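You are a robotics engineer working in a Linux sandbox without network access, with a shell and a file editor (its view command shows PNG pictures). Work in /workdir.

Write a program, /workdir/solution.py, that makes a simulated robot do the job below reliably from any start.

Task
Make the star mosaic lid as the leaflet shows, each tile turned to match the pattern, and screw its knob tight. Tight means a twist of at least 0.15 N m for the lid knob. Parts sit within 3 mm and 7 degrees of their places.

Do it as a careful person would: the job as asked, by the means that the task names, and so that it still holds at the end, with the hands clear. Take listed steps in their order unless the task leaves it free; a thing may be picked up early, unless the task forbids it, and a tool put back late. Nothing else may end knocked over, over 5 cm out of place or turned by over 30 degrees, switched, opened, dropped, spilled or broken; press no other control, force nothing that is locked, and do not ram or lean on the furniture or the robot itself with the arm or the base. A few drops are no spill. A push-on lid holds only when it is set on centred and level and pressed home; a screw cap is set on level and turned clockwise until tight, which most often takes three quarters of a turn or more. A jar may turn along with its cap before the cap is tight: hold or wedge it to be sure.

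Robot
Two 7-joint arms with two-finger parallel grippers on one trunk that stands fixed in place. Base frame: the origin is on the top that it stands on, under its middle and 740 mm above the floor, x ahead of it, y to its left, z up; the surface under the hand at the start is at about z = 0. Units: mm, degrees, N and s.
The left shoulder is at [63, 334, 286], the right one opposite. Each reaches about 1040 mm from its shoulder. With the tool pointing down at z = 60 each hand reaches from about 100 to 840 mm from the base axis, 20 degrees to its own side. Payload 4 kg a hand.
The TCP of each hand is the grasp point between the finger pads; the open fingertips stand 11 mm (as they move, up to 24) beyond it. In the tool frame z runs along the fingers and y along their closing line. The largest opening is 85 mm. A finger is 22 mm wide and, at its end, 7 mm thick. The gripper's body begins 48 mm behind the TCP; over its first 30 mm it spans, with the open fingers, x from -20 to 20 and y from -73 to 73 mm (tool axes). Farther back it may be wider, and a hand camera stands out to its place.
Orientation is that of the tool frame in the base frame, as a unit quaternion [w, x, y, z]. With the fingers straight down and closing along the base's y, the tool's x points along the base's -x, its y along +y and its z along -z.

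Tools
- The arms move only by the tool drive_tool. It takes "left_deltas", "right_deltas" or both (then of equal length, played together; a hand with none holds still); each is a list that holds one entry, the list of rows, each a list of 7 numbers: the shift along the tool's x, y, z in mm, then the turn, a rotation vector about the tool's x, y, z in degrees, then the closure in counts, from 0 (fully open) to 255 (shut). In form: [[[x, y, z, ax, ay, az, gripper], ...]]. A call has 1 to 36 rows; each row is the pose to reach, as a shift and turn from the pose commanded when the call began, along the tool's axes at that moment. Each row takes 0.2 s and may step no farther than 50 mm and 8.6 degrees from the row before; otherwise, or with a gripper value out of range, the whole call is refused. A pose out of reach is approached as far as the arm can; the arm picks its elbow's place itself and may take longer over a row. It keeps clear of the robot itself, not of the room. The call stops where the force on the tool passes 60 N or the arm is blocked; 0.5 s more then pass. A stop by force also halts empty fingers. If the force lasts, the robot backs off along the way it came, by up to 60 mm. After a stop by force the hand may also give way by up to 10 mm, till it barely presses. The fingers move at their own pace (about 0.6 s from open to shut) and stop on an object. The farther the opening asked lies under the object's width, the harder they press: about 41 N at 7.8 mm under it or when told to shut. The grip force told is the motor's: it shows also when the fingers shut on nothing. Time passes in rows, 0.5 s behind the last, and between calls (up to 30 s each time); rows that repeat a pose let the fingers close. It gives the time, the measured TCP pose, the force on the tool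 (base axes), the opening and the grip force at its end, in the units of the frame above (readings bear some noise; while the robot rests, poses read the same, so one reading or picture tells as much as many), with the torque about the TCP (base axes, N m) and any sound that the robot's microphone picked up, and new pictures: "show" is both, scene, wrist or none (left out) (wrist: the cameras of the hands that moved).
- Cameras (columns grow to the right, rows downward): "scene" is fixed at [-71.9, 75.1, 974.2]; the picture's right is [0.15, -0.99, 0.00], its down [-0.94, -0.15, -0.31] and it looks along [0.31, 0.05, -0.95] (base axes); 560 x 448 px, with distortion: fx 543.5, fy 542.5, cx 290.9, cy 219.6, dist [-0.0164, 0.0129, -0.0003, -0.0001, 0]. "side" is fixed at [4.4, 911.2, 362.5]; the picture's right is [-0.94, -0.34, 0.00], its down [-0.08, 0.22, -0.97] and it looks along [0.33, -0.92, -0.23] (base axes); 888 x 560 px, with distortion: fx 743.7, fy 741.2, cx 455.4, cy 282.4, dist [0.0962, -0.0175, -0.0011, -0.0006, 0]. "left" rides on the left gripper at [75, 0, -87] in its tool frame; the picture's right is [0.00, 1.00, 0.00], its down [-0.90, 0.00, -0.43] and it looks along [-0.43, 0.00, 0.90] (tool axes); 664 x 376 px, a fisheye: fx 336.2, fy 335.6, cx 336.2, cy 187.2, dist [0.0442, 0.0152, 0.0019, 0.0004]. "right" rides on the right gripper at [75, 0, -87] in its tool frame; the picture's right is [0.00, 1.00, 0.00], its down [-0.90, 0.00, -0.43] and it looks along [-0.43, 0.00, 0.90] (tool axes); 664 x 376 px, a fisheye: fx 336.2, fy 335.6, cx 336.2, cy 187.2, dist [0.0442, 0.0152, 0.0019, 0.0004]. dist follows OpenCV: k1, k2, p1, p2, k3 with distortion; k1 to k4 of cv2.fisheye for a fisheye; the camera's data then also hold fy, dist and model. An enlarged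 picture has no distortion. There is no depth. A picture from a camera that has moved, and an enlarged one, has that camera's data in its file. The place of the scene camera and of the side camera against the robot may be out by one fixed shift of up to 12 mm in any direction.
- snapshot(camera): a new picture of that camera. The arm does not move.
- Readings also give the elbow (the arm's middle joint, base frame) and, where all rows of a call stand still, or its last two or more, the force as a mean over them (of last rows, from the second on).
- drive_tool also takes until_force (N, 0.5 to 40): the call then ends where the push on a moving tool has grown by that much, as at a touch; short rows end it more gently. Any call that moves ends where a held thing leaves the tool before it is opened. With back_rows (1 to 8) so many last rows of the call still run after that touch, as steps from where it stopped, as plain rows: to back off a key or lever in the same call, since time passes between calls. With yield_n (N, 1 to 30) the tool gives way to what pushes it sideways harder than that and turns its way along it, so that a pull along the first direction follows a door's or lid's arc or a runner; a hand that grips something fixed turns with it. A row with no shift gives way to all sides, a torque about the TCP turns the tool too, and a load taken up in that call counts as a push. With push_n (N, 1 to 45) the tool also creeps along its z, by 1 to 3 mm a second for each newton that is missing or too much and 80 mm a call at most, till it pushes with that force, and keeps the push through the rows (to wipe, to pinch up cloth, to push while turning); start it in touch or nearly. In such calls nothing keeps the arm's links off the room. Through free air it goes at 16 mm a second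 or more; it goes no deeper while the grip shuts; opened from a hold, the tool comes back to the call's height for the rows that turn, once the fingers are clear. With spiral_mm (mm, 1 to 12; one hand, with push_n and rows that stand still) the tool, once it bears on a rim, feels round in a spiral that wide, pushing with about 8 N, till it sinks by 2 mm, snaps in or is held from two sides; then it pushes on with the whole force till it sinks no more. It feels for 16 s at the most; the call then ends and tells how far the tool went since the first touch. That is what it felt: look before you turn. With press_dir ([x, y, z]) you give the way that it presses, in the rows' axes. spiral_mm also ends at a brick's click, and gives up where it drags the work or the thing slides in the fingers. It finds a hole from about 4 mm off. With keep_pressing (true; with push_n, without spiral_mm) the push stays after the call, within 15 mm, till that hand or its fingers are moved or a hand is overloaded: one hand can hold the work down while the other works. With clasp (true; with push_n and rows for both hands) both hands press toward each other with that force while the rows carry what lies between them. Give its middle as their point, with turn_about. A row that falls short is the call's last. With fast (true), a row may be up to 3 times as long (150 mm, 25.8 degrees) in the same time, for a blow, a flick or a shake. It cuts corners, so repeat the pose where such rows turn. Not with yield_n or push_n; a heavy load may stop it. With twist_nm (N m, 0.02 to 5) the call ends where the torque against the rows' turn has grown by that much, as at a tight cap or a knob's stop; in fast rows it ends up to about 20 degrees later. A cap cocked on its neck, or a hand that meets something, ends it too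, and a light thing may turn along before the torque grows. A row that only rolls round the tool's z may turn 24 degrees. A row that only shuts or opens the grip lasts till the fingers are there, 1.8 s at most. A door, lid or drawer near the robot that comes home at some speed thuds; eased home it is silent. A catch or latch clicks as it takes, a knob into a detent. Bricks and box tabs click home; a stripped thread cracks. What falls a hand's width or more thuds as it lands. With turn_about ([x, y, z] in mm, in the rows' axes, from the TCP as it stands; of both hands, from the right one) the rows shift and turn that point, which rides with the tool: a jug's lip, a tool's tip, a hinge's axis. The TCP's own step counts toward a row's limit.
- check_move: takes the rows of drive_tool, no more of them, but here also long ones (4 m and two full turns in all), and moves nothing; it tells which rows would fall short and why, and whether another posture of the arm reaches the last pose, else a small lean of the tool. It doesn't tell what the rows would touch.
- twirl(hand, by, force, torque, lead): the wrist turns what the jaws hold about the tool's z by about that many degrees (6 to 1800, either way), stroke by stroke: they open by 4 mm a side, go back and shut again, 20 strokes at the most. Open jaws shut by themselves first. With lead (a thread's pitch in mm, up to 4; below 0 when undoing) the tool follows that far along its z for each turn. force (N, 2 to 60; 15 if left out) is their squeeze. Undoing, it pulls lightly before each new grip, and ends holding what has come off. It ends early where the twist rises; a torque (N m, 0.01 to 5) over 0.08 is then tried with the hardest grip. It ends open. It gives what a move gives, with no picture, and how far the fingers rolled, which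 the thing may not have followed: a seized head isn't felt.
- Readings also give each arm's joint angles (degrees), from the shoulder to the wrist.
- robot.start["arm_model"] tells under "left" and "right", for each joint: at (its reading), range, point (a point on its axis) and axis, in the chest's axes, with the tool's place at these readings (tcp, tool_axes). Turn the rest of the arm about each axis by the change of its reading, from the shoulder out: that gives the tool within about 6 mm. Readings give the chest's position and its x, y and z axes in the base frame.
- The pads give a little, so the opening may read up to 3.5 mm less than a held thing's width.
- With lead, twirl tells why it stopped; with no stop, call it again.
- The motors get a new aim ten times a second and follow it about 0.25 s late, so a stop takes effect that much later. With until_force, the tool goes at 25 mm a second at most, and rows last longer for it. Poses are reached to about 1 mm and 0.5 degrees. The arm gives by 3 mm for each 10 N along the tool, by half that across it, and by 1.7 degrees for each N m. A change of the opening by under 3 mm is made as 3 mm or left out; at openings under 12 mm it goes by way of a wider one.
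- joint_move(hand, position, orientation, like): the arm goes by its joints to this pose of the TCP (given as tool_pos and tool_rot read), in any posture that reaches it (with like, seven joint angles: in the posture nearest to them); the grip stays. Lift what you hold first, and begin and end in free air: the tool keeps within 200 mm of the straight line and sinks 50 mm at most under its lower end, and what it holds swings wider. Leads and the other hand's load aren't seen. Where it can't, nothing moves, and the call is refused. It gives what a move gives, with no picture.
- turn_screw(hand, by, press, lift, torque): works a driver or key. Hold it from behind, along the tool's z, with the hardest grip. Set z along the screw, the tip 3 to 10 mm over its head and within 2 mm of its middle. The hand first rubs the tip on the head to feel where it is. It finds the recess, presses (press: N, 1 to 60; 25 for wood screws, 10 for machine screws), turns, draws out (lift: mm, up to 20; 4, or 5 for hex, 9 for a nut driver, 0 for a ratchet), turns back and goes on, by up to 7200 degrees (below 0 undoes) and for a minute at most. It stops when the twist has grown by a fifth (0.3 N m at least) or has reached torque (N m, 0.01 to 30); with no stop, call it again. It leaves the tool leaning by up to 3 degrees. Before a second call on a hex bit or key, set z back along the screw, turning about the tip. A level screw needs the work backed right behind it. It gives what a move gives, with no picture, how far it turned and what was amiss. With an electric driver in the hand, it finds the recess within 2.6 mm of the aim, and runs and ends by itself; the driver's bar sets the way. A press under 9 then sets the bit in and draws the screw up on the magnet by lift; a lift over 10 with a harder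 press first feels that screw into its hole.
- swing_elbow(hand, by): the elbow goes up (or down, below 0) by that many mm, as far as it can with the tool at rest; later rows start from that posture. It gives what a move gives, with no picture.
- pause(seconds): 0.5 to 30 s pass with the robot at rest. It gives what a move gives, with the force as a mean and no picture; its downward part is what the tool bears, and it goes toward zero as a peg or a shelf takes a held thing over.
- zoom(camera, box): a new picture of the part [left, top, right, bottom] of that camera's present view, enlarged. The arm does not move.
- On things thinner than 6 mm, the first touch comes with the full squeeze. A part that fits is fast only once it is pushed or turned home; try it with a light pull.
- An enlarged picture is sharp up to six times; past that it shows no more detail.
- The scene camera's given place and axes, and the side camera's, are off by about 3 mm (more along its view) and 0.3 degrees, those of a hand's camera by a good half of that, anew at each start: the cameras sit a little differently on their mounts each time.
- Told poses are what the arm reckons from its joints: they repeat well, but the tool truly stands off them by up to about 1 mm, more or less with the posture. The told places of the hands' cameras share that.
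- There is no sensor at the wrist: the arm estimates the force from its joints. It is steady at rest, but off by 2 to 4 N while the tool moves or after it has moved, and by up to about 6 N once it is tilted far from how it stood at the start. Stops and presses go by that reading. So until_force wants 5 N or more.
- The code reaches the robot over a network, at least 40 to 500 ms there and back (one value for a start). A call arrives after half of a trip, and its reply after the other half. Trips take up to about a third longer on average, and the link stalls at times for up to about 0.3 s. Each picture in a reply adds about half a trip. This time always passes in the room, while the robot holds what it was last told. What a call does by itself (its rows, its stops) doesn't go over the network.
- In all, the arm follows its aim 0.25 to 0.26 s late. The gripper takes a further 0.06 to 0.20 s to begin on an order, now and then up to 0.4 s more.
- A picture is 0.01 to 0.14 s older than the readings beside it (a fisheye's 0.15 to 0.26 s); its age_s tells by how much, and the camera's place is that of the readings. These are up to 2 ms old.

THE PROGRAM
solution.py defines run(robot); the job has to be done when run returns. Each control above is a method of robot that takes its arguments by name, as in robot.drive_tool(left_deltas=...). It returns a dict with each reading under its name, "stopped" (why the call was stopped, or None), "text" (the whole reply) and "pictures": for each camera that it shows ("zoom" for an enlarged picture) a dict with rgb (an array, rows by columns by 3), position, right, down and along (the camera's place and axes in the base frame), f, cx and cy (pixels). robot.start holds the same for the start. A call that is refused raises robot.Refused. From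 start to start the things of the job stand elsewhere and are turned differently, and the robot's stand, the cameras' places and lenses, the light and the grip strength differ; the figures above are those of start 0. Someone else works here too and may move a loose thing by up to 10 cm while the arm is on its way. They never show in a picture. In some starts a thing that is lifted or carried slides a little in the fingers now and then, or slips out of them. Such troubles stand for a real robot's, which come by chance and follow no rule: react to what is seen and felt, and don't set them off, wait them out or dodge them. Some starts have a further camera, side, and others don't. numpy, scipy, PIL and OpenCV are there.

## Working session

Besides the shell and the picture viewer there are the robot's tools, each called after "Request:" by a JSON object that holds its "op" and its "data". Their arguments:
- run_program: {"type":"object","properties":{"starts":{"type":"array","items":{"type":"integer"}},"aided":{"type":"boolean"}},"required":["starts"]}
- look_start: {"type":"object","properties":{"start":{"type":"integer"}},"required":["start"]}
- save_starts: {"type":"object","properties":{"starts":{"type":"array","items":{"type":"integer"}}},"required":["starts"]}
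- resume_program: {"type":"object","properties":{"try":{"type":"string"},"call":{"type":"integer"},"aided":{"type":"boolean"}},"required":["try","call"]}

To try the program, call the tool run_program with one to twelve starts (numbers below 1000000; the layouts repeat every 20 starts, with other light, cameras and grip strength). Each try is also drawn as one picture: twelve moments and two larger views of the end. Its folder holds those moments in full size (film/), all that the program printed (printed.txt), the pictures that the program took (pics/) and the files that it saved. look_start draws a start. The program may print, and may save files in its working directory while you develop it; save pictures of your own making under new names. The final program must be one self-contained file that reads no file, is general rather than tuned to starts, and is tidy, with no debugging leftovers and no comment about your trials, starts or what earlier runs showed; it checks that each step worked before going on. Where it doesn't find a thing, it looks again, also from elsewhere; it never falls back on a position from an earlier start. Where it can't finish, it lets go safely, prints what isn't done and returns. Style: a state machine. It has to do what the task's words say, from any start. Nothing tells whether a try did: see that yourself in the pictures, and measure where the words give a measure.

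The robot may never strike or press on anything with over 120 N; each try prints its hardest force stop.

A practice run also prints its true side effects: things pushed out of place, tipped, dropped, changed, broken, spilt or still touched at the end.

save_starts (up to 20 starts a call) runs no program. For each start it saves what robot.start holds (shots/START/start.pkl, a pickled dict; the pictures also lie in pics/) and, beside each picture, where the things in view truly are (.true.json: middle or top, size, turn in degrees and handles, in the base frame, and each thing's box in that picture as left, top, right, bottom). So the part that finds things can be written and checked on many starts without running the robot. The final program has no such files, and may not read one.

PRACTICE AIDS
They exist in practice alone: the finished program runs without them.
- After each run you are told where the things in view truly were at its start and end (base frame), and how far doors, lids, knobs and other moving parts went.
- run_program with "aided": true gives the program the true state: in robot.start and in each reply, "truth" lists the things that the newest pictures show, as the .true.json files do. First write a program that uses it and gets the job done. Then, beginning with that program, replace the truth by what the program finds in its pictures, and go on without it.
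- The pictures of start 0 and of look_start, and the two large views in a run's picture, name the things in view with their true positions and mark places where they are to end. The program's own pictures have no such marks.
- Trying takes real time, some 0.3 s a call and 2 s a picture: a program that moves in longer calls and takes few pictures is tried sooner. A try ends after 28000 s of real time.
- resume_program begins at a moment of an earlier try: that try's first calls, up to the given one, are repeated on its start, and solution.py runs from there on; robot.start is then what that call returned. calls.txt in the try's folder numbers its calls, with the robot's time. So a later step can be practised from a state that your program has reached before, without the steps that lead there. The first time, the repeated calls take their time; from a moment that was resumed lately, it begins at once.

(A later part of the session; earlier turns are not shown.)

```bash
cd /workdir && head -8 runs/035_start4/printed.txt | cut -c1-330; sed -n '/def seek/,/def grasp/p' src/e_job.py; grep -n "def yaw_of" -A4 src/a_geometry.py;  grep -n "def upright" -A5 src/a_geometry.py; grep -n "back=60\|OFFER" src/*.py
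```

```text
l (272, -25) 1 70 0 x=+1 [15, 14, -32, 103, 8, 65, -49] -> [-61, 101, -64, 130, -12, 19, 40] err 0 1 elb 212  
l (272, -25) 1 100 30 x=+1 [22, 16, -20, 99, 6, 66, -74] -> [-32, 19, -54, 145, -126, 20, 77] err 47 42 elb 686  
l (272, -25) -1 70 0 x=-1 [10, 16, -38, 102, 10, 66, 129] -> [-64, 112, -74, 129, 30, 22, 177] err 1 1 elb 136  
l (272, -25) -1 100 30 x=-1 [24, 16, -18, 99, 5, 66, 107] -> [-45, 38, -81, 145, -29, -16, 162] err 47 41 elb 622  
l (272, 125) 1 70 0 x=+1 [-29, 5, -49, 114, 4, 63, -22] -> [-73, 82, -48, 118, -22, 56, 52] err 1 0 elb 353  
l (272, 125) 1 100 30 x=+1 [-25, 10, -46, 109, 8, 64, -55] -> [-103, 122, -77, 138, 63, 31, -34] err 6 2 elb 70 stopped in row 11 (left hand): the arm was blocked (upper arm on something outside); the commanded pose is now the measured one ['the left upper arm leant on something, up to 62 N']
l (272, 125) -1 70 0 x=-1 [-23, 4, -43, 114, 4, 63, 158] -> [-86, 113, -81, 118, 26, 56, 176] err 1 1 elb 124  
l (272, 125) -1 100 30 x=-1 [-26, 10, -48, 110, 8, 64, 125] -> [-103, 124, -80, 139, 67, 33, 139] err 2 2 elb 55 stopped in row 11 (left hand): the arm was blocked (upper arm on something outside); the commanded pose is now the measured one ['the left upper arm leant on something, up to 19 N']
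    def seek(self):
        """Takes a close look where a part of the next kind was seen."""
        kind = self.slot.kind
        if not self.sightings[kind]:
            return self.survey
        self.count("seeking", 25)
        sighting = self.sightings[kind].pop(0)
        hand = self.hand if self.other.holds else self.use(self.hand_for(sighting[:3, 3]))
        pick, _ = self.choose_grip(sighting)
        above = frame(sighting[:3, 3] + (0, 0, LOOK_HEIGHT + BLANK_THICKNESS), pick[:3, :3])
        hand.fly(above, 300) if self.other.holds else hand.go(above)
        hand.open_to(kind.width + 16)
        view = hand.look()
        finds = search(view, kind.colours, kind.symmetry, sighting[2, 3], sighting[:2, 3], (45, 45), 0.42)
        finds = [pose for _, pose in finds if not self.is_on_lid(pose)]
        for pose in sorted(finds, key=lambda pose: norm(pose[:3, 3] - sighting[:3, 3]))[:2]:
            pose, edges, colours = polish(view, kind, pose)
            if edges > 0.55 and colours > 0.75 and abs(pose[2, 3] - sighting[2, 3]) < 3:
                self.part = level(*pose[:2, 3], sighting[2, 3], yaw_of(pose))
                self.forget(kind.middle(self.part))
                if norm(pose[:2, 3] - hand.pose[:2, 3]) < 12:
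                    return self.grasp
                self.sightings[kind].insert(0, self.part)
                return self.seek
        return self.hand_over if self.other.holds else self.survey

    def grasp(self):
55:def yaw_of(pose):
56-    return np.degrees(np.arctan2(-pose[0, 1], pose[1, 1]))
57-
58-
59-def tilt_of(pose):
42:def upright(x, y, z, yaw=0.0):
43-    """A tool pose with the fingers down; at yaw 0 the camera is on the robot's side."""
44-    return level(x, y, z, yaw) @ np.diag([-1.0, 1.0, -1.0, 1.0])
45-
46-
47-def shifted(pose, by):
src/e_job.py:5:OFFER = (70.0, 115.0, 115.0)    # where a bar is handed over
src/e_job.py:344:            self.other.let_go(18, back=60)
src/e_job.py:509:            self.other.let_go(18, back=60)
src/e_job.py:652:        offer = giver.lid @ frame(OFFER, np.column_stack([np.cross(y, z), y, z]))
```

```bash
cd /workdir && wc -l src/*.py && cat src/e_job.py
```

```text
  143 src/a_geometry.py
  162 src/b_parts.py
  202 src/c_vision.py
  121 src/c_vision2.py
  219 src/d_hand.py
  102 src/d_rescue.py
  675 src/e_job.py
 1624 total
# ---------------------------------------------------------------- the plan

CARRY_HEIGHT = STUD_HEIGHT + 7
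LOOK_HEIGHT = 75.0
OFFER = (70.0, 115.0, 115.0)    # where a bar is handed over
KNOB_LEAD, THREAD_LENGTH = 1.0, 4.0
SEATING_TWIST, TIGHTENING_TWIST, PROVING_TWIST = 0.15, 0.35, 0.18
ANY_WAY, ACROSS_Y, ACROSS_X = (0, 90, 180, 270), (0, 180), (90, 270)


@dataclass(eq=False)
class Slot:
    """A part's place in the lid's frame, and how the part gets there."""
    name: str
    kind: Kind
    pose: np.ndarray
    yaws: tuple         # the tool's yaws that leave room for the fingers
    depth: float        # how far the fingertips reach down the part
    path: list          # its offsets from its place on the way in; at the last it is let go
    floor: float = 0.0  # the height of what lies under the fingertips there
    push: float = TOUCH_FORCE

    def __post_init__(self):
        self.gap = np.r_[np.minimum(self.path[-1][:2], 0), 0]   # what is left for later parts to push home
        self.rest = shifted(self.pose, self.gap)
        self.lies = self.rest                                   # where the placed part was last seen

    def stray(self, pose):
        """The way to a part with this pose in the lid's frame, from between where it is left and its place."""
        way = self.kind.middle(pose) - self.kind.middle(self.pose)
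        return way - np.clip(way, self.gap, 0)

    def admits(self, pose, aside, high=2.5, turn=5.0):
        way = self.stray(pose)
        return (norm(way[:2]) < aside and abs(way[2]) < high and abs(self.turn_from(pose)) < turn
                and uprightness(self.kind, pose) > np.cos(np.radians(turn)))

    def turn_from(self, pose):
        return wrap(yaw_of(self.pose) - yaw_of(pose), self.kind.symmetry or 1e-6)


def make_plan():
    """The leaflet's steps. The first two bars are fences that guide the tiles;
    the inner tiles first leave room for the corner tiles, and each later part
    pushes those before it home."""
    def bar(name, yaw, dx, dy):
        pose = level(0, 0, 0, yaw) @ level(BAR_OUT, BAR_ALONG, 0, 90)
        return Slot(f"{name} bar", BAR, pose, ACROSS_Y if yaw % 180 else ACROSS_X, 8.0,
                    [(dx, dy, 10), (0, 0, 10), (0, 0, 0)], push=15.0)

    def point(name, yaw, path):
        return Slot(f"{name} point tile", POINT, level(0, 0, 0, yaw) @ level(TILE_PITCH, 0, 0),
                    ACROSS_X if yaw % 180 else ACROSS_Y, 7.0, path)

    def corner(name, yaw, yaws, floor, path):
        return Slot(f"{name} corner tile", CORNER, level(0, 0, 0, yaw) @ level(TILE_PITCH, TILE_PITCH, 0),
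                    yaws, 4.5, path, floor)

    return [
        bar("far", 0, 0, 0),
        bar("left", 90, -2, 0),
        Slot("centre tile", CENTRE, level(0, 0, 0), ANY_WAY, 7.0,
             [(0, 0, 35), (0, 0, 20), (0, 0, 3), (-0.9, -0.9, 3), (-0.9, -0.9, 0)]),
        point("far", 0, [(-1.5, -2.8, 17), (0.9, -2.8, 17), (0.9, -2.8, 0)]),
        point("left", 90, [(-2.8, -1.5, 17), (-2.8, 0.9, 17), (-2.8, 0.9, 0)]),
        point("right", 270, [(-0.8, -3.5, 3), (-0.8, -1.4, 3), (-0.8, -1.4, 0)]),
        point("near", 180, [(-3.5, -0.8, 3), (-1.4, -0.8, 3), (-1.4, -0.8, 0)]),
        corner("far left", 0, ANY_WAY, BAR.height, [(-2, -2, 15), (-0.4, -0.4, 15)]),
        corner("far right", 270, ACROSS_Y, CORNER.height,
               [(-1.5, -6, 17), (0.6, -6, 17), (0.6, -6, 4), (0.4, 0, 4)]),
        corner("near left", 90, ACROSS_X, CORNER.height,
               [(-6, -1.5, 17), (-6, 0.6, 17), (-6, 0.6, 4), (0, 0.4, 4)]),
        corner("near right", 180, ANY_WAY, CORNER.height, [(-4.5, -4.5, 4), (0, 0, 4)]),
        bar("right", 270, 0, -5),
        bar("near", 180, -5, -2.5),
        Slot("collar", COLLAR, level(0, 0, CENTRE.height), ANY_WAY, 7.0, [(0, 0, 21), (0, 0, 10), (0, 0, 0)]),
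        Slot("knob", KNOB, level(0, 0, CENTRE.height + COLLAR.height), ANY_WAY, 15.5,
             [(0, 0, 11), (0, 0, THREAD_LENGTH)]),
    ]


# ---------------------------------------------------------------- the job

class GiveUp(Exception):
    pass


class Job:
    """The state machine: each state is a method that gives the next one."""

    def __init__(self, robot):
        self.robot = robot
        self.left, self.right = Hand(robot, "left"), Hand(robot, "right")
        self.hand = self.right
        self.todo, self.done = make_plan(), []
        self.sightings = {kind: [] for kind in KINDS}
        self.racks = None
        self.tries = Counter()
        self.part = None    # the pose of the loose part that is taken next
        self.spot = None    # where a lost part is looked for
        self.tight = False

    @property
    def slot(self):
        return self.todo[0]

    @property
    def other(self):
        return self.left if self.hand is self.right else self.right

    def run(self):
        state = self.find_blank
        while state:
            try:
                state = state()
            except Slipped as slip:
                self.spot, state = slip.args[0], self.recover
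            except (Obstructed, self.robot.Refused) as trouble:
                print(f"Backing off: {trouble}")
                state = self.back_off
            except GiveUp as reason:
                print(f"Giving up: {reason}")
                state = None
        self.finish()

    def count(self, what, most):
        key = what, self.slot.name if self.todo else "lid"
        self.tries[key] += 1
        if self.tries[key] > most:
            raise GiveUp("{} failed for the {}".format(*key))
        return self.tries[key]

    def use(self, hand):
        if hand is not self.hand:
            self.hand.park(260 if hand.holds else FLYING_Z)
            self.hand = hand
        return hand

    def hand_for(self, point):
        """The hand on the point's side, unless that is too close to its shoulder."""
        near, far = sorted((self.left, self.right), key=lambda hand: -hand.sign * point[1] - 150 * (hand is self.hand))
        return near if near.ease(upright(*point)) > min(20, far.ease(upright(*point))) else far

    # ------------------------------------------------------------ the blank

    def find_blank(self):
        self.count("finding the blank", 3)
        self.hand = self.right
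        for hand in (self.left, self.right):
            hand.shift((330 - hand.pose[0, 3], 0, 300 - hand.pose[2, 3]), 45.0)
            hand.park()
        picture = self.robot.snapshot(camera="scene")["pictures"]["scene"]
        scene = View(picture, camera_pose(picture))
        finds = search(scene, BLANK_COLOURS, 90, LID_Z_GUESS, (400, 0), (280, 350), 0.5, step=2.5)
        places = [pose[:2, 3] for _, pose in finds[:2]] + [(300, y) for y in (0, 150, -150)]
        for x, y in places:
            self.right.fly(upright(x, y, LID_Z_GUESS + 2 * LOOK_HEIGHT))
            finds = search(self.right.look(wide=True), BLANK_COLOURS, 90, LID_Z_GUESS, (x, y), (120, 150), 0.6, 1.5)
            if finds:
                pose = finds[0][1]
                guess = level(*pose[:3, 3], wrap(yaw_of(pose), 90))
                if self.calibrate(self.right, guess) and self.calibrate(self.use(self.left), self.right.lid):
                    return self.survey
                self.use(self.right)
        return self.find_blank

    def calibrate(self, hand, lid):
        """Looks at the blank from three sides and touches it. That gives the
        blank's pose, and the error of the camera's mount and of its colours."""
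        sights = []
        for yaw in hand.sign * np.array([180, 90, 0]):
            hand.fly(lid @ upright(0, 0, LOOK_HEIGHT, yaw))
            view = hand.look()
            seen, edges = max(fit_outline(view, blank_outline, around(lid, (-4, 0, 4), (-4, 0, 4)),
                                          (5, 5, 3, 1, 1, 3), reach=3), key=lambda fit: fit[1])
            if edges < 0.5:
                return False
            sights.append((view.pose, inv(seen) @ view.pose))
        wood = sample(view.rgb, view.project(carry(seen, rectangle(35, 35, 0, 2)[0]))[None])
        hand.cast = np.median(chroma(wood[0]), 0) - BLANK_CHROMA

        hand.move(lid @ upright(-32, 0, LOOK_HEIGHT))
        hand.open_to(0)
        hand.feel((0, 0, 32 - LOOK_HEIGHT), 4.0)
        hand.feel((0, 0, -20), force=6.0)
        height = hand.pose[2, 3] - tip_length(0)
        hand.rise(height + LOOK_HEIGHT)
        hand.open_to(OPEN)
        if abs(height - seen[2, 3]) > 6:
            return False

        def misfit(x):
            pose, error = lid @ twist(x[:6]), twist(x[6:])
            gaps = [untwist(inv(pose) @ told @ error @ inv(camera)) for told, camera in sights]
            return np.r_[(np.array(gaps) / (0.2, 0.2, 0.2, 0.1, 0.1, 0.1)).ravel(), (pose[2, 3] - height) / 0.05,
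                         pose[2, :2] / 0.0005, x[6:] / (2, 2, 2, 0.3, 0.3, 0.3)]

        x = least_squares(misfit, np.zeros(12)).x
        hand.lid, hand.mount = lid @ twist(x[:6]), hand.mount @ twist(x[6:])
        return True

    def lid_outline(self, eye):
        """What shows of the blank and of the bars that stand in it."""
        boxes = self.placed_boxes(np.eye(4))
        curves = [(*blank_outline(eye), boxes)]
        for slot in self.done:
            if slot.kind is BAR:
                points, tangents = (column[::3] for column in BAR.outline(carry(inv(slot.pose), eye)))
                curves.append((carry(slot.pose, points), tangents @ slot.pose[:3, :3].T,
                               self.placed_boxes(np.eye(4), slot)))
        shown = [~np.any([np.zeros(len(points), bool)] + [box.hides(eye, points) for box in others], 0)
                 for points, _, others in curves]
        return join((points[seen], tangents[seen]) for (points, tangents, _), seen in zip(curves, shown))

    def follow_lid(self, view, blocks):
        """The blank has some play in its nest."""
        play = (1, 1, 0.002, 0.002, 0.002, 1)
        (pose, edges), = fit_outline(view, self.lid_outline, [self.hand.lid], play, blocks=blocks)
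        if edges > 0.4:
            self.hand.lid = pose

    def placed_boxes(self, lid, but=None):
        return [slot.kind.box(lid @ slot.pose, 1.5 if but is None else 0) for slot in self.done if slot is not but]

    def mat_z(self):
        return self.hand.lid[2, 3] - BLANK_THICKNESS

    def scene(self, but=None):
        """All that is known to stand on the mat, apart from the part in work and loose ones of the kind named."""
        lid = self.hand.lid
        things = [(NESTED_BLANK, lid), *((RACK, pose) for pose in self.racks),
                  *((slot.kind, lid @ slot.lies) for slot in self.done)]
        for kind in KINDS:
            if kind is not but:
                others = sum(slot.kind is kind for slot in self.todo[1:])
                things += [(kind, pose) for pose in self.sightings[kind][:others]]
        return Scene(things, lid)

    # ------------------------------------------------------------ loose parts

    def is_on_lid(self, pose):
        return abs(carry(inv(self.hand.lid), pose[:3, 3]))[:2].max() < 70

    def survey(self):
        """Sweeps the mat with both hand cameras and notes what lies there. If
        the next part is not found upright, it is sought lying any way up."""
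        attempt = self.count("looking", 7)
        stations = [(self.left, 90, 200), (self.left, -35, 200), (self.right, -35, 0), (self.right, 90, 0),
                    (self.right, 90, -200), (self.right, -35, -200)]
        finds, views = {slot.kind: [] for slot in self.todo}, []
        for hand, x, y in stations if self.hand is self.left else stations[::-1]:
            self.use(hand).fly(hand.lid @ upright(x, y, 140))
            hand.open_to(OPEN)
            views.append(hand.look(wide=True))
            for kind in finds:
                finds[kind] += search(views[-1], kind.colours, kind.symmetry, self.mat_z() + kind.rest,
                                      hand.pose[:2, 3] + (20, 0), (110, 150), 0.42, 1.5)
        for kind, found in finds.items():
            kept = self.sightings[kind] = []
            for _, pose in sorted(found, key=lambda find: -find[0]):
                if not self.is_on_lid(pose) and all(kind.box(other).distance(pose[:3, 3]) > 10 for other in kept):
                    kept.append(pose)
            del kept[sum(slot.kind is kind for slot in self.todo):]
        if self.racks is None:
            self.racks = list(self.sightings[BAR])
        kind = self.slot.kind
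        if self.sightings[kind] and attempt % 3:
            return self.seek
        scene, hunts = self.scene(but=kind), []
        for y in (-200, 0, 200):
            centre = carry(self.hand.lid, (30, y, 0))[:2]
            near = sorted(views, key=lambda view: norm(view.eye[:2] - centre))[:4]
            hunts.append(Hunt(kind, scene, near).best(centre, (150, 120)))
        pose, score = max(hunts, key=lambda hunt: hunt[1])
        self.spot = kind.middle(pose)
        self.forget(self.spot)
        return self.locate if score > kind.proof else self.survey

    def forget(self, point):
        kind = self.slot.kind
        self.sightings[kind] = [pose for pose in self.sightings[kind] if kind.box(pose).distance(point) > 8]

    def choose_grip(self, part, scene=None):
        """The tool's pose on an upright part that suits both its places, or
        None if the scene leaves no room for the fingers."""
        hand, slot, kind = self.hand, self.slot, self.slot.kind
        reach = kind.height - slot.depth + tip_length(kind.width)
        gripper = gripper_skin(kind.width, kind.width + 16)
        options = []
        for yaw, turn in product(slot.yaws, range(0, 360, kind.symmetry or 15)):
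            grip = upright(0, 0, reach, yaw - yaw_of(slot.pose))
            turned = part @ level(0, 0, 0, turn)
            pick = turned @ grip
            at_pick = hand.posture(pick)[6]
            swing, at_lid = hand.turn_between(pick, at_pick, hand.lid @ slot.pose @ grip)
            camera = carry(pick, (100, 0, 0))
            cost = (10 * max(abs(at_pick), abs(at_lid), 110) + abs(swing)
                    + 50 * max(abs(carry(inv(hand.lid), camera)[0]) - 185, 0)
                    + 100 * (hand.crowding(pick) + max(130 - norm(camera - self.other.pose[:3, 3]), 0)))
            if scene is None or scene.clearance(carry(pick, gripper), 1).min() > 0.5:
                options.append((cost, pick, turned))
        return min(options, key=lambda option: option[0])[1:] if options else None

    def seek(self):
        """Takes a close look where a part of the next kind was seen."""
        kind = self.slot.kind
        if not self.sightings[kind]:
            return self.survey
        self.count("seeking", 25)
        sighting = self.sightings[kind].pop(0)
        hand = self.hand if self.other.holds else self.use(self.hand_for(sighting[:3, 3]))
< truncated lines 321-384 >
...> 2), 0, 0))
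        stops = [self.tool_at(offset + aside) for offset in slot.path]
        hand.align(shifted(stops[0], (0, 0, max(0, hand.pose[2, 3] - stops[0][2, 3]))), 0.8, 3)
        if hand.feel(stops[0][:3, 3] - hand.pose[:3, 3], 2.0):
            return self.bring if attempt % 4 else self.set_down
        hand.align(stops[0])
        for start, end in zip(stops, stops[1:]):
            by = end[:3, 3] - start[:3, 3]
            if end is stops[-1] and by[2] < -0.5:
                hand.feel(by - (0, 0, 1 + 0.3 * slot.push), force=slot.push)
            elif norm(by) > 0.1 and hand.feel(by) and by[2] < -0.5:
                break
        if slot.kind not in (POINT, CORNER) and hand.pose[2, 3] - stops[-1][2, 3] > 2:
            down = hand.way_to(shifted(hand.pose, (0, 0, -1)))[:3]
            hand.drive(np.zeros(6), rests=3, push_n=slot.push, spiral_mm=2 + (attempt > 1), press_dir=down.tolist())
        if hand.pose[2, 3] - stops[-1][2, 3] > 2.8 and attempt % 6:
            return self.bring
        if slot.kind is KNOB:
            return self.screw
        hand.let_go(7)
        return self.check

    def centre_on_knob(self, axes):
        self.hand.open_to(KNOB.width + 12)
        target = frame(self.tool_at((0, 0, 0))[:3, 3], axes)
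        self.hand.move(target, 5.0)
        self.hand.align(target, 0.6, 2)

    def screw(self):
        """Runs the knob down until the twist rises."""
        hand, axes = self.hand, self.hand.pose[:3, :3]
        hand.holds = None
        for _ in range(4):
            reply = self.robot.twirl(hand=hand.side, by=640, force=60, torque=SEATING_TWIST, lead=KNOB_LEAD)
            is_seated = hand.note(reply)["stopped"]
            self.centre_on_knob(axes)
            if is_seated:
                return self.tighten
        return self.check

    def tighten(self):
        """Twists till the torque stops three strokes in a row; a weak grip slides instead, and gains
        a little with each. The knob then has to withstand more than the twist that is asked."""
        self.count("tightening", 3)
        hand, axes, stops = self.hand, self.hand.pose[:3, :3], 0

        def withstands(torque):
            hand.open_to(0)
            stopped = hand.drive(np.array([0, 0, 0, 0, 0, 60.0]), turn=4.1, twist_nm=torque)
            self.centre_on_knob(axes)
            return bool(stopped)

        for _ in range(24):
            stops = stops + 1 if withstands(TIGHTENING_TWIST) else 0
            if stops == 3:
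                break
        self.tight = any(withstands(PROVING_TWIST) for _ in range(6))
        return self.check if self.tight else self.screw

    def trace(self, view, slot):
        """Notes by its colours where a tile lies that is free to slide."""
        lid, span = self.hand.lid, np.arange(-12.0, 13.0)
        poses = np.array(around(slot.rest, span, span))
        match = colour_match(view, slot.kind.own_colours, lid @ slot.rest, lid @ poses, self.placed_boxes(lid, slot))
        slot.lies = poses[np.argmax(match - 0.02 * norm([slot.stray(pose) for pose in poses], axis=1))]

    def is_placed(self, view, slot):
        """Whether the view shows the part in its place. A new point tile has to leave its gap."""
        lid, new = self.hand.lid, slot is self.slot
        aside = 2.0 if new else 3.0
        if slot.kind in (POINT, CORNER):
            self.trace(view, slot)
            if not slot.admits(slot.lies, 2.9):
                return False
        steps = (-3.3, -1.6, 0, 1.6, 3.3)
        pose, edges, colours = fit_part(view, slot.kind, around(lid @ slot.rest, steps, steps), (2,) * 6,
                                        self.placed_boxes(lid, slot),
                                        favour=lambda pose: 0.1 * slot.admits(inv(lid) @ pose, aside))
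        if new and slot.kind is POINT and not self.tries["nudging", slot.name]:
            if norm((inv(lid) @ pose - slot.rest)[:2, 3]) > 1.8:
                return False
        return edges > 0.57 and colours > (0.75 if new else 0.6) and slot.admits(inv(lid) @ pose, aside)

    def check(self):
        """Looks, from more sides if in doubt, whether the new part is in place,
        and the tiles before it too as long as the frame is open."""
        hand, slot = self.hand, self.slot
        self.count("checking", 18)
        hand.rise(hand.lid[2, 3] + LOOK_HEIGHT)
        hand.open_to(OPEN)
        is_open = any(each.kind is BAR for each in self.todo)
        doubted = [slot] + [each for each in self.done if is_open and each.kind in (POINT, CORNER)]
        yaw = yaw_of(inv(hand.lid) @ hand.pose)
        for turn in (0, 120, 240):
            hand.go(hand.lid @ upright(0, 0, LOOK_HEIGHT + 10, yaw + turn))
            view = hand.look()
            self.follow_lid(view, [slot.kind.box(hand.lid @ slot.pose, 3)])
            view.blocks.append(Box(hand.lid, (-2.5, -2.5, 0), (2.5, 2.5, STUD_HEIGHT * (slot.kind is not KNOB))))
            doubted = [each for each in doubted if not self.is_placed(view, each)]
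            if not doubted:
                break
        if slot not in doubted:
            if slot.kind is KNOB and not self.tight:
                return self.screw_again
            self.done = [each for each in self.done if each not in doubted] + [self.todo.pop(0)]
            self.todo[:0] = doubted[::-1]
            if not doubted:
                return self.go_on()
        self.spot = self.slot.kind.middle(hand.lid @ self.slot.pose)
        return self.locate

    def go_on(self):
        """The state for the next part, which may have been laid before."""
        if self.todo:
            return self.check if self.tries["checking", self.slot.name] else self.seek
        return None

    # ------------------------------------------------------------ troubles

    def back_off(self):
        """After a move that was stopped or refused."""
        self.count("moving", 5)
        hand = self.hand
        hand.rise(hand.pose[2, 3] + 30)
        if hand.lid is None or self.other.lid is None:
            return self.find_blank
        if self.other.holds:
            return self.hand_over
        return self.carry_on() if hand.holds else self.survey

    def recover(self):
        """After a slip: both hands make way for the search."""
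        self.count("holding", 6)
        if self.hand.holds:
            self.other.let_go(18, back=60)
        if not self.other.is_near(upright(400, self.other.sign * 520, 290), 50, 360):
            self.other.park(260)
        if self.hand.holds:
            return self.carry_on()
        return self.check if norm((self.hand.lid @ self.slot.pose)[:2, 3] - self.spot[:2]) < 8 else self.locate

    def locate(self):
        """Looks from all round the spot for a part that may lie any way up."""
        self.count("locating", 14)
        slot, kind = self.slot, self.slot.kind
        hand = self.use(self.hand_for(self.spot))
        hand.rise(hand.lid[2, 3] + LOOK_HEIGHT)
        hand.open_to(OPEN)
        views, yaw = [], yaw_of(hand.pose)
        for turn in (0, 90, 180, 270):
            with suppress(Obstructed):
                hand.fly(upright(*self.spot[:2], hand.lid[2, 3] + 115, yaw + turn) @ level(-10, 0, 0))
                views.append(hand.look(wide=True))
        if len(views) < 2:
            return self.survey
        self.part, score = Hunt(kind, self.scene(), views).best(self.spot[:2], (100, 100))
        if score < kind.proof:
            return self.survey
        way, self.spot = norm(kind.middle(self.part) - self.spot), kind.middle(self.part)
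        return self.locate if way > 60 else self.remedy()

    def remedy(self):
        """The state that suits the way in which the part lies."""
        slot, kind, lid = self.slot, self.slot.kind, self.hand.lid
        in_lid, nudges = inv(lid) @ self.part, self.tries["nudging", slot.name]
        if kind is KNOB and norm(slot.stray(in_lid)[:2]) < 10:
            return self.screw_again
        if nudges >= 2 and slot.admits(in_lid, 2.2, 2.5, 7):
            slot.lies = in_lid
            self.done.append(self.todo.pop(0))
            return self.go_on()
        reach = (20, 3 if nudges else 9, 35) if kind in (POINT, CORNER) else (4, 5, 15)
        if slot.admits(in_lid, *reach) and nudges < 4:
            return self.nudge
        self.forget(self.spot)
        standing = level(*self.spot[:2], self.mat_z() + kind.rest, yaw_of(self.part))
        stands = uprightness(kind, self.part) > 0.98 and norm(kind.middle(standing) - self.spot) < 3
        if stands and not self.is_on_lid(standing) and self.tries["looking", slot.name] % 4 < 3:
            self.sightings[kind].insert(0, standing)
            return self.seek
        return self.rescue

    def nudge(self):
        """Presses on a part that lies near its place, and slides it there."""
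        hand, slot, kind = self.hand, self.slot, self.slot.kind
        self.count("nudging", 4)
        middle, goal = kind.middle(self.part), kind.middle(hand.lid @ slot.rest)
        by = level(*goal[:2], 0, slot.turn_from(inv(hand.lid) @ self.part)) @ level(*-middle[:2], 0)
        beside_stud = 11.0 * (kind in (CENTRE, COLLAR))
        touch = upright(*middle + (0, 0, kind.height / 2), yaw_of(hand.pose)) @ level(0, beside_stud, 0)
        hand.slide(touch, by, slot.push)
        return self.check

    def screw_again(self):
        """Takes a new grip on a knob that is on its stud. It is never pulled, as the lid would come along."""
        hand = self.hand
        self.count("screwing", 3)
        hand.open_to(KNOB.width + 16)
        pick, knob = self.choose_grip(hand.lid @ shifted(self.slot.pose, (0, 0, 1.5)))
        return self.screw if hand.take(pick, knob, KNOB.width, 40) else self.check

    def rescue(self):
        """Takes a part that lies awry or hemmed in, by whatever grip is free."""
        self.count("picking up", 10)
        kind = self.slot.kind
        self.spot = kind.middle(self.part)
        hand = self.use(self.hand_for(self.spot))
        options = [option for option in plan_rescue(kind, self.part, self.scene())
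                   if hand.ease(option[0]) > 0 and hand.crowding(option[0]) < 20]
        misses = self.tries["missing", self.slot.name]
        if not options or misses % 3 == 2:
            return self.drag_free
        pick, width, opening = options[min(3 * misses, len(options) - 1)]
        hand.rise(hand.lid[2, 3] + LOOK_HEIGHT)
        hand.go(shifted(pick @ level(0, 0, -25), (0, 0, 45)))
        hand.open_to(opening)
        if hand.take(pick, self.part, width, 25):
            return self.carry_on()
        hand.open_to(opening)
        self.count("missing", 8)
        return self.locate

    def drag_free(self):
        """Drags a part that offers no grip to where it does; or else a little way,
        first toward its higher side, which frees a wedged tile."""
        hand, kind = self.hand, self.slot.kind
        self.count("missing", 8)
        way = plan_escape(kind, self.part, self.scene())
        if way is None:
            axis = max(self.part[:3, :3].T, key=lambda axis: abs(axis[2]))
            downhill = np.degrees(np.arctan2(axis[1] * axis[2], axis[0] * axis[2]))
            way = carry(level(0, 0, 0, downhill + 135 * (self.count("dragging", 8) - 1)), (-8, 0, 0))
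        skin = carry(self.part, kind.skin)
        top = skin[norm(skin[:, :2] - self.spot[:2], axis=1) < 8, 2].max()
        hand.slide(upright(*self.spot[:2], top, yaw_of(hand.pose)), frame(way), TOUCH_FORCE)
        self.spot = self.spot + way
        return self.check if self.is_on_lid(self.part) else self.locate

    def carry_on(self):
        """The state that suits the way in which the part is held."""
        hold = self.hand.hold
        if self.slot.kind is BAR and is_held_upright(hold):
            return self.bring
        return self.hand_over if self.slot.kind is BAR and is_held_by_end(hold) else self.set_down

    def set_down(self):
        """Puts the held part on a free spot of the mat, as near to upright as it will go."""
        self.count("setting down", 8)
        hand, kind, scene = self.hand, self.slot.kind, self.scene()
        angle, _ = best_lean(kind, hand.hold)
        part, gripper = carry(hand.hold, kind.skin[:400]), gripper_skin(hand.width, hand.width + 14)
        options = []
        for x, y, yaw in product(range(-40, 101, 20), range(-260, 141, 15), range(0, 360, 45)):
            pose = hand.lid @ upright(x, y, 0, yaw) @ lean(angle) @ frame(-kind.middle(hand.hold))
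            pose = shifted(pose, (0, 0, self.mat_z() - carry(pose, part)[:, 2].min()))
            crowding = sum(scene.clearance(carry(pose, part), margin).min() < -1 for margin in (8, 16, 24))
            bumps = scene.clearance(carry(pose, gripper), 5).min() < carry(pose, gripper)[:, 2].min() - self.mat_z() - 1
            turn, wrist = hand.turn_between(hand.pose, hand.wrist, pose)
            cost = (300 * crowding + 1000 * bumps + 20 * max(60 - hand.ease(pose), 0) + 500 * max(-pose[0, 2] - 0.1, 0)
                    + norm(pose[:3, 3] - hand.pose[:3, 3]) + abs(turn) / 3 + 2 * max(abs(wrist) - 120, 0))
            options.append((cost, pose))
        options.sort(key=lambda option: option[0])
        _, target = options[10 * self.tries["moving", self.slot.name]]
        lift = BLANK_THICKNESS + CARRY_HEIGHT
        hand.rise(hand.pose[2, 3] + self.mat_z() + lift - carry(hand.pose, part)[:, 2].min())
        hand.move(shifted(target, (0, 0, lift)), 25.0)
        if not hand.feel((0, 0, 8 - lift), 3.0):
            hand.feel((0, 0, -14), force=7.0)
        self.spot = kind.middle(hand.pose @ hand.hold)
        hand.let_go(14, back=30)
        return self.locate

    def hand_over(self):
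        """Turns a bar that is held on its side upright, and offers it to the other hand."""
        self.count("handing over", 5)
        giver = self.use(self.other if self.other.holds else self.hand)
        y, z = np.array([0, 0, np.sign(giver.hold[1, 2])]), np.array([0, -giver.sign, 0])
        offer = giver.lid @ frame(OFFER, np.column_stack([np.cross(y, z), y, z]))
        giver.fly(offer @ frame((0, 0, -giver.hold[2, 3])), 250)
        giver.note(self.robot.pause(seconds=0.5))
        bar = giver.pose @ giver.hold
        self.sightings[BAR].insert(0, level(*bar[:3, 3], yaw_of(bar)))
        self.hand = self.other
        return self.seek

    def finish(self):
        """Lets go of what is still held, clears the hands away and tells what is not done."""
        self.tries.clear()
        for hand in (self.hand, self.other):
            with suppress(Slipped, Obstructed, self.robot.Refused):
                if hand.holds:
                    self.hand = hand
                    self.set_down()
            with suppress(Slipped, Obstructed, self.robot.Refused):
                hand.park()
        if self.todo:
            print("Not done:", ", ".join(slot.name for slot in self.todo))


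def run(robot):
    Job(robot).run()
```

```bash
cd /workdir && cat src/d_hand.py src/d_rescue.py
```

```text
# ---------------------------------------------------------------- the hands

OPEN = 85.0
SHOULDER = (60.0, 330.0)
FLYING_Z = 175.0
ZOOM_BOX = [170, 10, 500, 340]
TOUCH_FORCE = 9.0


class Slipped(Exception):
    """The held part has left the fingers."""


class Obstructed(Exception):
    """A move that was meant to be free was stopped."""


def tip_length(width):
    """How far the fingertips stand beyond the TCP at this opening."""
    return np.interp(width, (0, 25, 32.5, 38.4, 45.1, 58.5, 72.5, 85.1),
                     (23.9, 23.8, 23.3, 22.6, 21.6, 19.1, 15.4, 10.7))


def finger_boxes(pose, width):
    return [Box(pose, (-11.5, near, -14), (11.5, near + 7.5, tip_length(width)))
            for near in (width / 2, -width / 2 - 7.5)]


def gripper_skin(width, opening):
    """Points on the fingers as they shut from the opening to the width, and on
    their links, the gripper's body, the camera and the wrist."""
    near, far, links, tip = width / 2 + 1.5, opening / 2 + 7.5, opening / 2 + 32, tip_length(width)
    blocks = [((-11, near, -14), (11, far, tip), 2.5), ((-11, -far, -14), (11, -near, tip), 2.5),
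              ((-18, -links, -48), (18, links, -10), 8), ((-40, -60, -110), (40, 60, -48), 15),
              ((40, -25, -115), (100, 25, -70), 10), ((-48, -48, -280), (48, 48, -110), 30)]
    return np.concatenate([block_skin(*block)[0] for block in blocks])


class Hand:
    """One arm with its gripper and its camera."""

    def __init__(self, robot, side):
        self.robot, self.side = robot, side
        self.sign = 1 if side == "left" else -1
        self.lid = None         # the lid's pose as this arm reckons it
        self.closure = 0
        self.holds = None       # the width of what the fingers hold
        self.hold = None        # and its pose in the tool's frame
        self.pose = np.eye(4)
        self.note(robot.start)
        self.mount = inv(self.pose) @ camera_pose(robot.start["pictures"][side])
        self.cast = np.zeros(2)

    def note(self, reply):
        before = self.pose[:3, 3]
        w, x, y, z = reply[f"{self.side}_tool_rot"]
        self.pose = frame(reply[f"{self.side}_tool_pos"], Rotation.from_quat((x, y, z, w)).as_matrix())
        self.width = reply[f"{self.side}_gripper_width"]
        self.wrist = reply[f"{self.side}_joint angles"][6]
        if self.holds and self.width < self.holds - 5:
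            self.holds = None
            back = before - self.pose[:3, 3]
            raise Slipped((self.pose @ self.hold)[:3, 3] + back * 55 / max(norm(back), 55))
        return reply

    def drive(self, way, step=45.0, turn=8.4, rests=0, **options):
        """Shifts and turns the tool along its own axes, by step mm and turn degrees a row
        at most, and stays for some more rows. Gives why it was stopped, or None."""
        count = min(int(max(norm(way[:3]) / step, norm(way[3:]) / turn)) + 1, 36 - rests)
        rows = [[*map(float, np.multiply(way, min(k / count, 1))), self.closure]
                for k in range(1, count + rests + 1)]
        return self.note(self.robot.drive_tool(**{f"{self.side}_deltas": [rows]}, **options))["stopped"]

    def way_to(self, target):
        return untwist(inv(self.pose) @ target)

    def shift(self, by, step=15.0, **options):
        return self.drive(self.way_to(shifted(self.pose, by)), step, **options)

    def from_shoulder(self, pose):
        """The level way from the shoulder to the wrist, as if this were the left arm."""
        return carry(pose, (0, 0, -280))[:2] * (1, self.sign) - SHOULDER

    def posture(self, pose):
        """Rough joint angles at this pose, with the elbow up and a little outward."""
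        ahead, outward = self.from_shoulder(pose)
        bearing = np.degrees(np.arctan2(-outward, ahead))
        return [bearing - 20, 32, -30, 105, 22, 48, wrap(160 - self.sign * yaw_of(pose) - bearing)]

    def ease(self, pose):
        """How far a low pose of the tool lies within the arm's reach."""
        distance = norm(self.from_shoulder(pose))
        return min(distance - 225, 712 - distance)

    def crowding(self, pose):
        """How much too near the camera is to the foot of the other arm."""
        return max(165 - norm(carry(pose, (100, 0, -90))[:2] * (1, -self.sign) - SHOULDER), 0)

    def turn_between(self, start, wrist, target):
        """The turn about the vertical from one pose to another that the wrist
        has room for, and about where the wrist then stands."""
        turns = wrap(yaw_of(target) - yaw_of(start)) + np.array([0, -360, 360])
        wrists = wrist - 0.85 * (self.sign * turns + self.posture(target)[0] - self.posture(start)[0])
        best = np.argmin(np.maximum(abs(wrists), 155))
        return turns[best], wrists[best]

    def is_near(self, target, distance, angle):
        way = self.way_to(target)
        return norm(way[:3]) < distance and norm(way[3:]) < angle

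    def move(self, target, step=45.0):
        """Goes straight to the target through free air, or else by way of fly."""
        turn, _ = self.turn_between(self.pose, self.wrist, target)
        halfway = frame((self.pose[:3, 3] + target[:3, 3]) / 2, (level(0, 0, 0, turn / 2) @ self.pose)[:3, :3])
        for pose in (halfway, target) if abs(turn) > 150 else (target,):
            stopped = self.drive(self.way_to(pose), step)
            if stopped:
                raise Obstructed(stopped)
        if not self.is_near(target, 5, 3):
            self.fly(target)

    def rise(self, z, step=15.0):
        if self.pose[2, 3] < z - 1:
            self.shift((0, 0, z - self.pose[2, 3]), step)

    def swing(self, target):
        """Goes to the target by the joints, into a fresh posture. Tells whether the arm found a way."""
        x, y, z, w = Rotation.from_matrix(target[:3, :3]).as_quat().tolist()
        try:
            self.note(self.robot.joint_move(hand=self.side, position=target[:3, 3].tolist(), orientation=[w, x, y, z],
                                            like=np.clip(self.posture(target), -170, 170).tolist()))
        except self.robot.Refused:
            return False
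        return self.is_near(target, 10, 5)

    def fly(self, target, height=FLYING_Z):
        """Swings high over the target, if need be by way of open space, and goes down to it."""
        self.rise(height, 45.0)
        over = shifted(target, (0, 0, max(0, height - target[2, 3])))
        detours = [upright(420, (self.pose[1, 3] + target[1, 3]) / 2, z, yaw_of(target) + turn)
                   for z, turn in ((300, 0), (360, 90), (330, -90))]
        if self.swing(over) or any(self.swing(detour) and self.swing(over) for detour in detours):
            if not self.is_near(target, 3, 2):
                self.drive(self.way_to(target), 30.0)
        if not self.is_near(target, 5, 3):
            raise Obstructed(f"the {self.side} hand does not get to its aim")

    def go(self, target):
        (self.move if self.is_near(target, 90, 50) else self.fly)(target)

    def align(self, target, tolerance=0.35, tries=4):
        """Works off the small error that a move leaves."""
        for _ in range(tries):
            way = self.way_to(target)
            if max(norm(way[:2]), abs(way[2]) / 1.7, norm(way[3:5]) / 2, abs(way[5])) < tolerance:
                break
            self.drive(0.8 * way, 2.0, rests=1)

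    def feel(self, by, step=1.0, force=TOUCH_FORCE):
        """Shifts the tool slowly until it is there or meets something."""
        return self.shift(by, step, until_force=force)

    def open_to(self, width):
        self.holds = None
        closure = int(np.clip(round(255 * (1 - width / OPEN)), 0, 255))
        if closure != self.closure or abs(self.width - width) > 3:
            self.closure = closure
            self.drive(np.zeros(6), rests=1)

    def take(self, pick, part, width, approach):
        """Comes along the tool's z to the pick and grips the part there.
        Tells whether the fingers hold a thing of that width."""
        self.go(pick @ level(0, 0, -approach))
        if self.feel(pick[:3, 3] - self.pose[:3, 3], 3.0):
            return False
        self.align(pick, 0.45, 2)
        self.open_to(0)
        if -3.5 < self.width - width < 1.5:
            self.holds, self.hold = width, shifted(inv(pick) @ part, self.way_to(pick)[:3] * (1, 0, 1))
        return bool(self.holds)

    def slide(self, touch, by, force):
        """Presses the shut fingers down on a thing, with their tips about at the
        pose touch, and drags it by a motion that is given in the base frame."""
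        clear = self.lid[2, 3] + STUD_HEIGHT + 32
        pick = touch @ level(0, 0, -tip_length(0))
        above = shifted(pick, (0, 0, max(clear - pick[2, 3], 15)))
        self.go(shifted(above, (0, 0, 10)))
        self.open_to(0)
        self.align(above, 0.8, 3)
        if self.feel(pick[:3, 3] - above[:3, 3] - (0, 0, 8), 2.0, 6.0):
            self.drive(self.way_to(by @ self.pose), 1.5, 3.0, rests=3, push_n=force)
        self.rise(above[2, 3])

    def let_go(self, room, back=0.0):
        """Opens the fingers by some room, and draws them back along the tool's z."""
        self.open_to(self.width + room)
        if back:
            self.drive(np.array([0, 0, -back, 0, 0, 0]), 15.0)

    def blocks(self):
        half = self.width / 2
        return [*finger_boxes(self.pose, self.width),
                Box(self.pose, (-20, half, -48), (20, 75, -10)),
                Box(self.pose, (-20, -75, -48), (20, -half, -10)),
                Box(self.pose, (-38, -75, -80), (38, 75, -48))]

    def look(self, wide=False):
        self.note(self.robot.pause(seconds=0.6))
        if wide:
            picture = self.robot.snapshot(camera=self.side)["pictures"][self.side]
        else:
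            picture = self.robot.zoom(camera=self.side, box=ZOOM_BOX)["pictures"]["zoom"]
        return View(picture, self.pose @ self.mount, self.cast, self.blocks())

    def park(self, height=FLYING_Z):
        self.fly(upright(400, self.sign * 520, 290, self.sign * 90), height)


# ---------------------------------------------------------------- grips on fallen parts

LEANS = np.arange(-30, 51, 5)       # the tool's tilts that keep it off the mat; above 0 the camera goes up
BAR_END = 49.0                      # where on a bar the fingers clear its peg


def lean(angle):
    return twist((0, 0, 0, 0, angle, 0))


def uprightness(kind, pose):
    return abs(pose[2, 2]) if kind is COLLAR else pose[2, 2]


def best_lean(kind, hold):
    """The tool's tilt at which the held part is best set down, and how near to
    upright the part then is. A bar is laid flat."""
    poses = [upright(0, 0, 0) @ lean(angle) @ hold for angle in LEANS]
    merits = [-abs(pose[2, 0]) if kind is BAR else uprightness(kind, pose) for pose in poses]
    best = np.argmax(merits)
    return LEANS[best], merits[best]


def is_held_upright(hold):
    """Whether a bar that is held so can be put in its place."""
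    return hold[2, 2] < -0.96 and abs(hold[0, 3]) < 20


def is_held_by_end(hold):
    """Whether a bar that is held so can be handed over."""
    return abs(hold[1, 2]) > 0.96 and abs(hold[0, 0]) > 0.96 and hold[0, 3] < 6 - BAR_END


def squeeze(kind, hold):
    """The width that the fingers meet on a part that lies so between them, and
    the smaller of the two areas that they press on."""
    x, y, z = carry(hold, kind.skin).T
    near = (abs(x) < 13.5) & (z < tip_length(kind.width))
    if not near.any():
        return 0.0, 0
    padded = y[near & (abs(x) < 11)]
    return np.ptp(y[near]), min((padded > y[near].max() - 0.7).sum(), (padded < y[near].min() + 0.7).sum())


def grip_frames(kind, part):
    """Ways to point the tool at the middle of a part, from about above."""
    if kind is BAR:
        lines = [(0, 1, 0), (0, -1, 0), (0, 0, 1), (0, 0, -1)]
    else:
        lines = circle((0, 0, 0), 1, 4 if kind.symmetry else 24, -45, 315)[0]
    for line in lines:
        y = part[:3, :3] @ line
        other = part[:3, 0 if kind is BAR else 2]
        z = min((other, -other, np.cross(y, other), np.cross(other, y)), key=lambda axis: axis[2])
        for angle in (0, -15, 15, -30, 30):
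            pose = frame(kind.middle(part), np.column_stack([np.cross(y, z), y, z])) @ lean(angle)
            if pose[2, 2] < -0.75:
                yield pose


def plan_rescue(kind, part, scene):
    """The grips that are free on a part that lies any way up, the most useful
    first, as (tool pose, width, opening)."""
    options, skins = [], {}
    for centred in grip_frames(kind, part):
        offsets = (0, -16, 16, BAR_END) if kind is BAR else (0, -6, 6, -12, 12) if kind.symmetry else (0, -5, 5)
        for along, depth in product(offsets, np.arange(-14, 9, 1.5)):
            pick = centred @ level(along, 0, depth - tip_length(kind.width))
            hold = inv(pick) @ part
            width, area = squeeze(kind, hold)
            width = round(width)
            if area < 25 or width > max(kind.width, kind.height) + 1:
                continue
            if kind is BAR:
                use = 3 * is_held_upright(hold) + 2 * is_held_by_end(hold) - abs(hold[2, 0])
            else:
                use = 1.5 * best_lean(kind, hold)[1] - abs(along) / 40
            for room, margin, safety in ((14, 3, 0.8), (12, 1, 0.4), (7, 0, 0)):
                if (width, room) not in skins:
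                    skins[width, room] = gripper_skin(width, width + room)
                way = np.r_[skins[width, room], skins[width, room] - (0, 0, 15)]
                if scene.clearance(carry(pick, way), margin).min() > 1.2:
                    merit = use + safety + min(area, 160) / 130 - pick[2, 2] * 1.5
                    options.append((merit, pick, width, width + room))
                    break
    return [option[1:] for option in sorted(options, key=lambda option: -option[0])]


def plan_escape(kind, part, scene):
    """A level shift through free room after which a hemmed-in part can be gripped."""
    skin = carry(part, kind.skin[:600])
    sunk = min(scene.clearance(skin, -2).min(), 0)
    ways = circle((0, 0, 0), 1, 8, -22.5, 337.5)[0]
    for distance in (10, 20, 35, 50):
        ways = [way for way in ways if not scene.mat.distance(skin + distance * way).any()
                and all(scene.clearance(skin + d * way, -2).min() > sunk - 2 for d in range(0, distance + 1, 5))]
        for way in ways:
            if plan_rescue(kind, shifted(part, distance * way), scene):
                return distance * way
    return None
```

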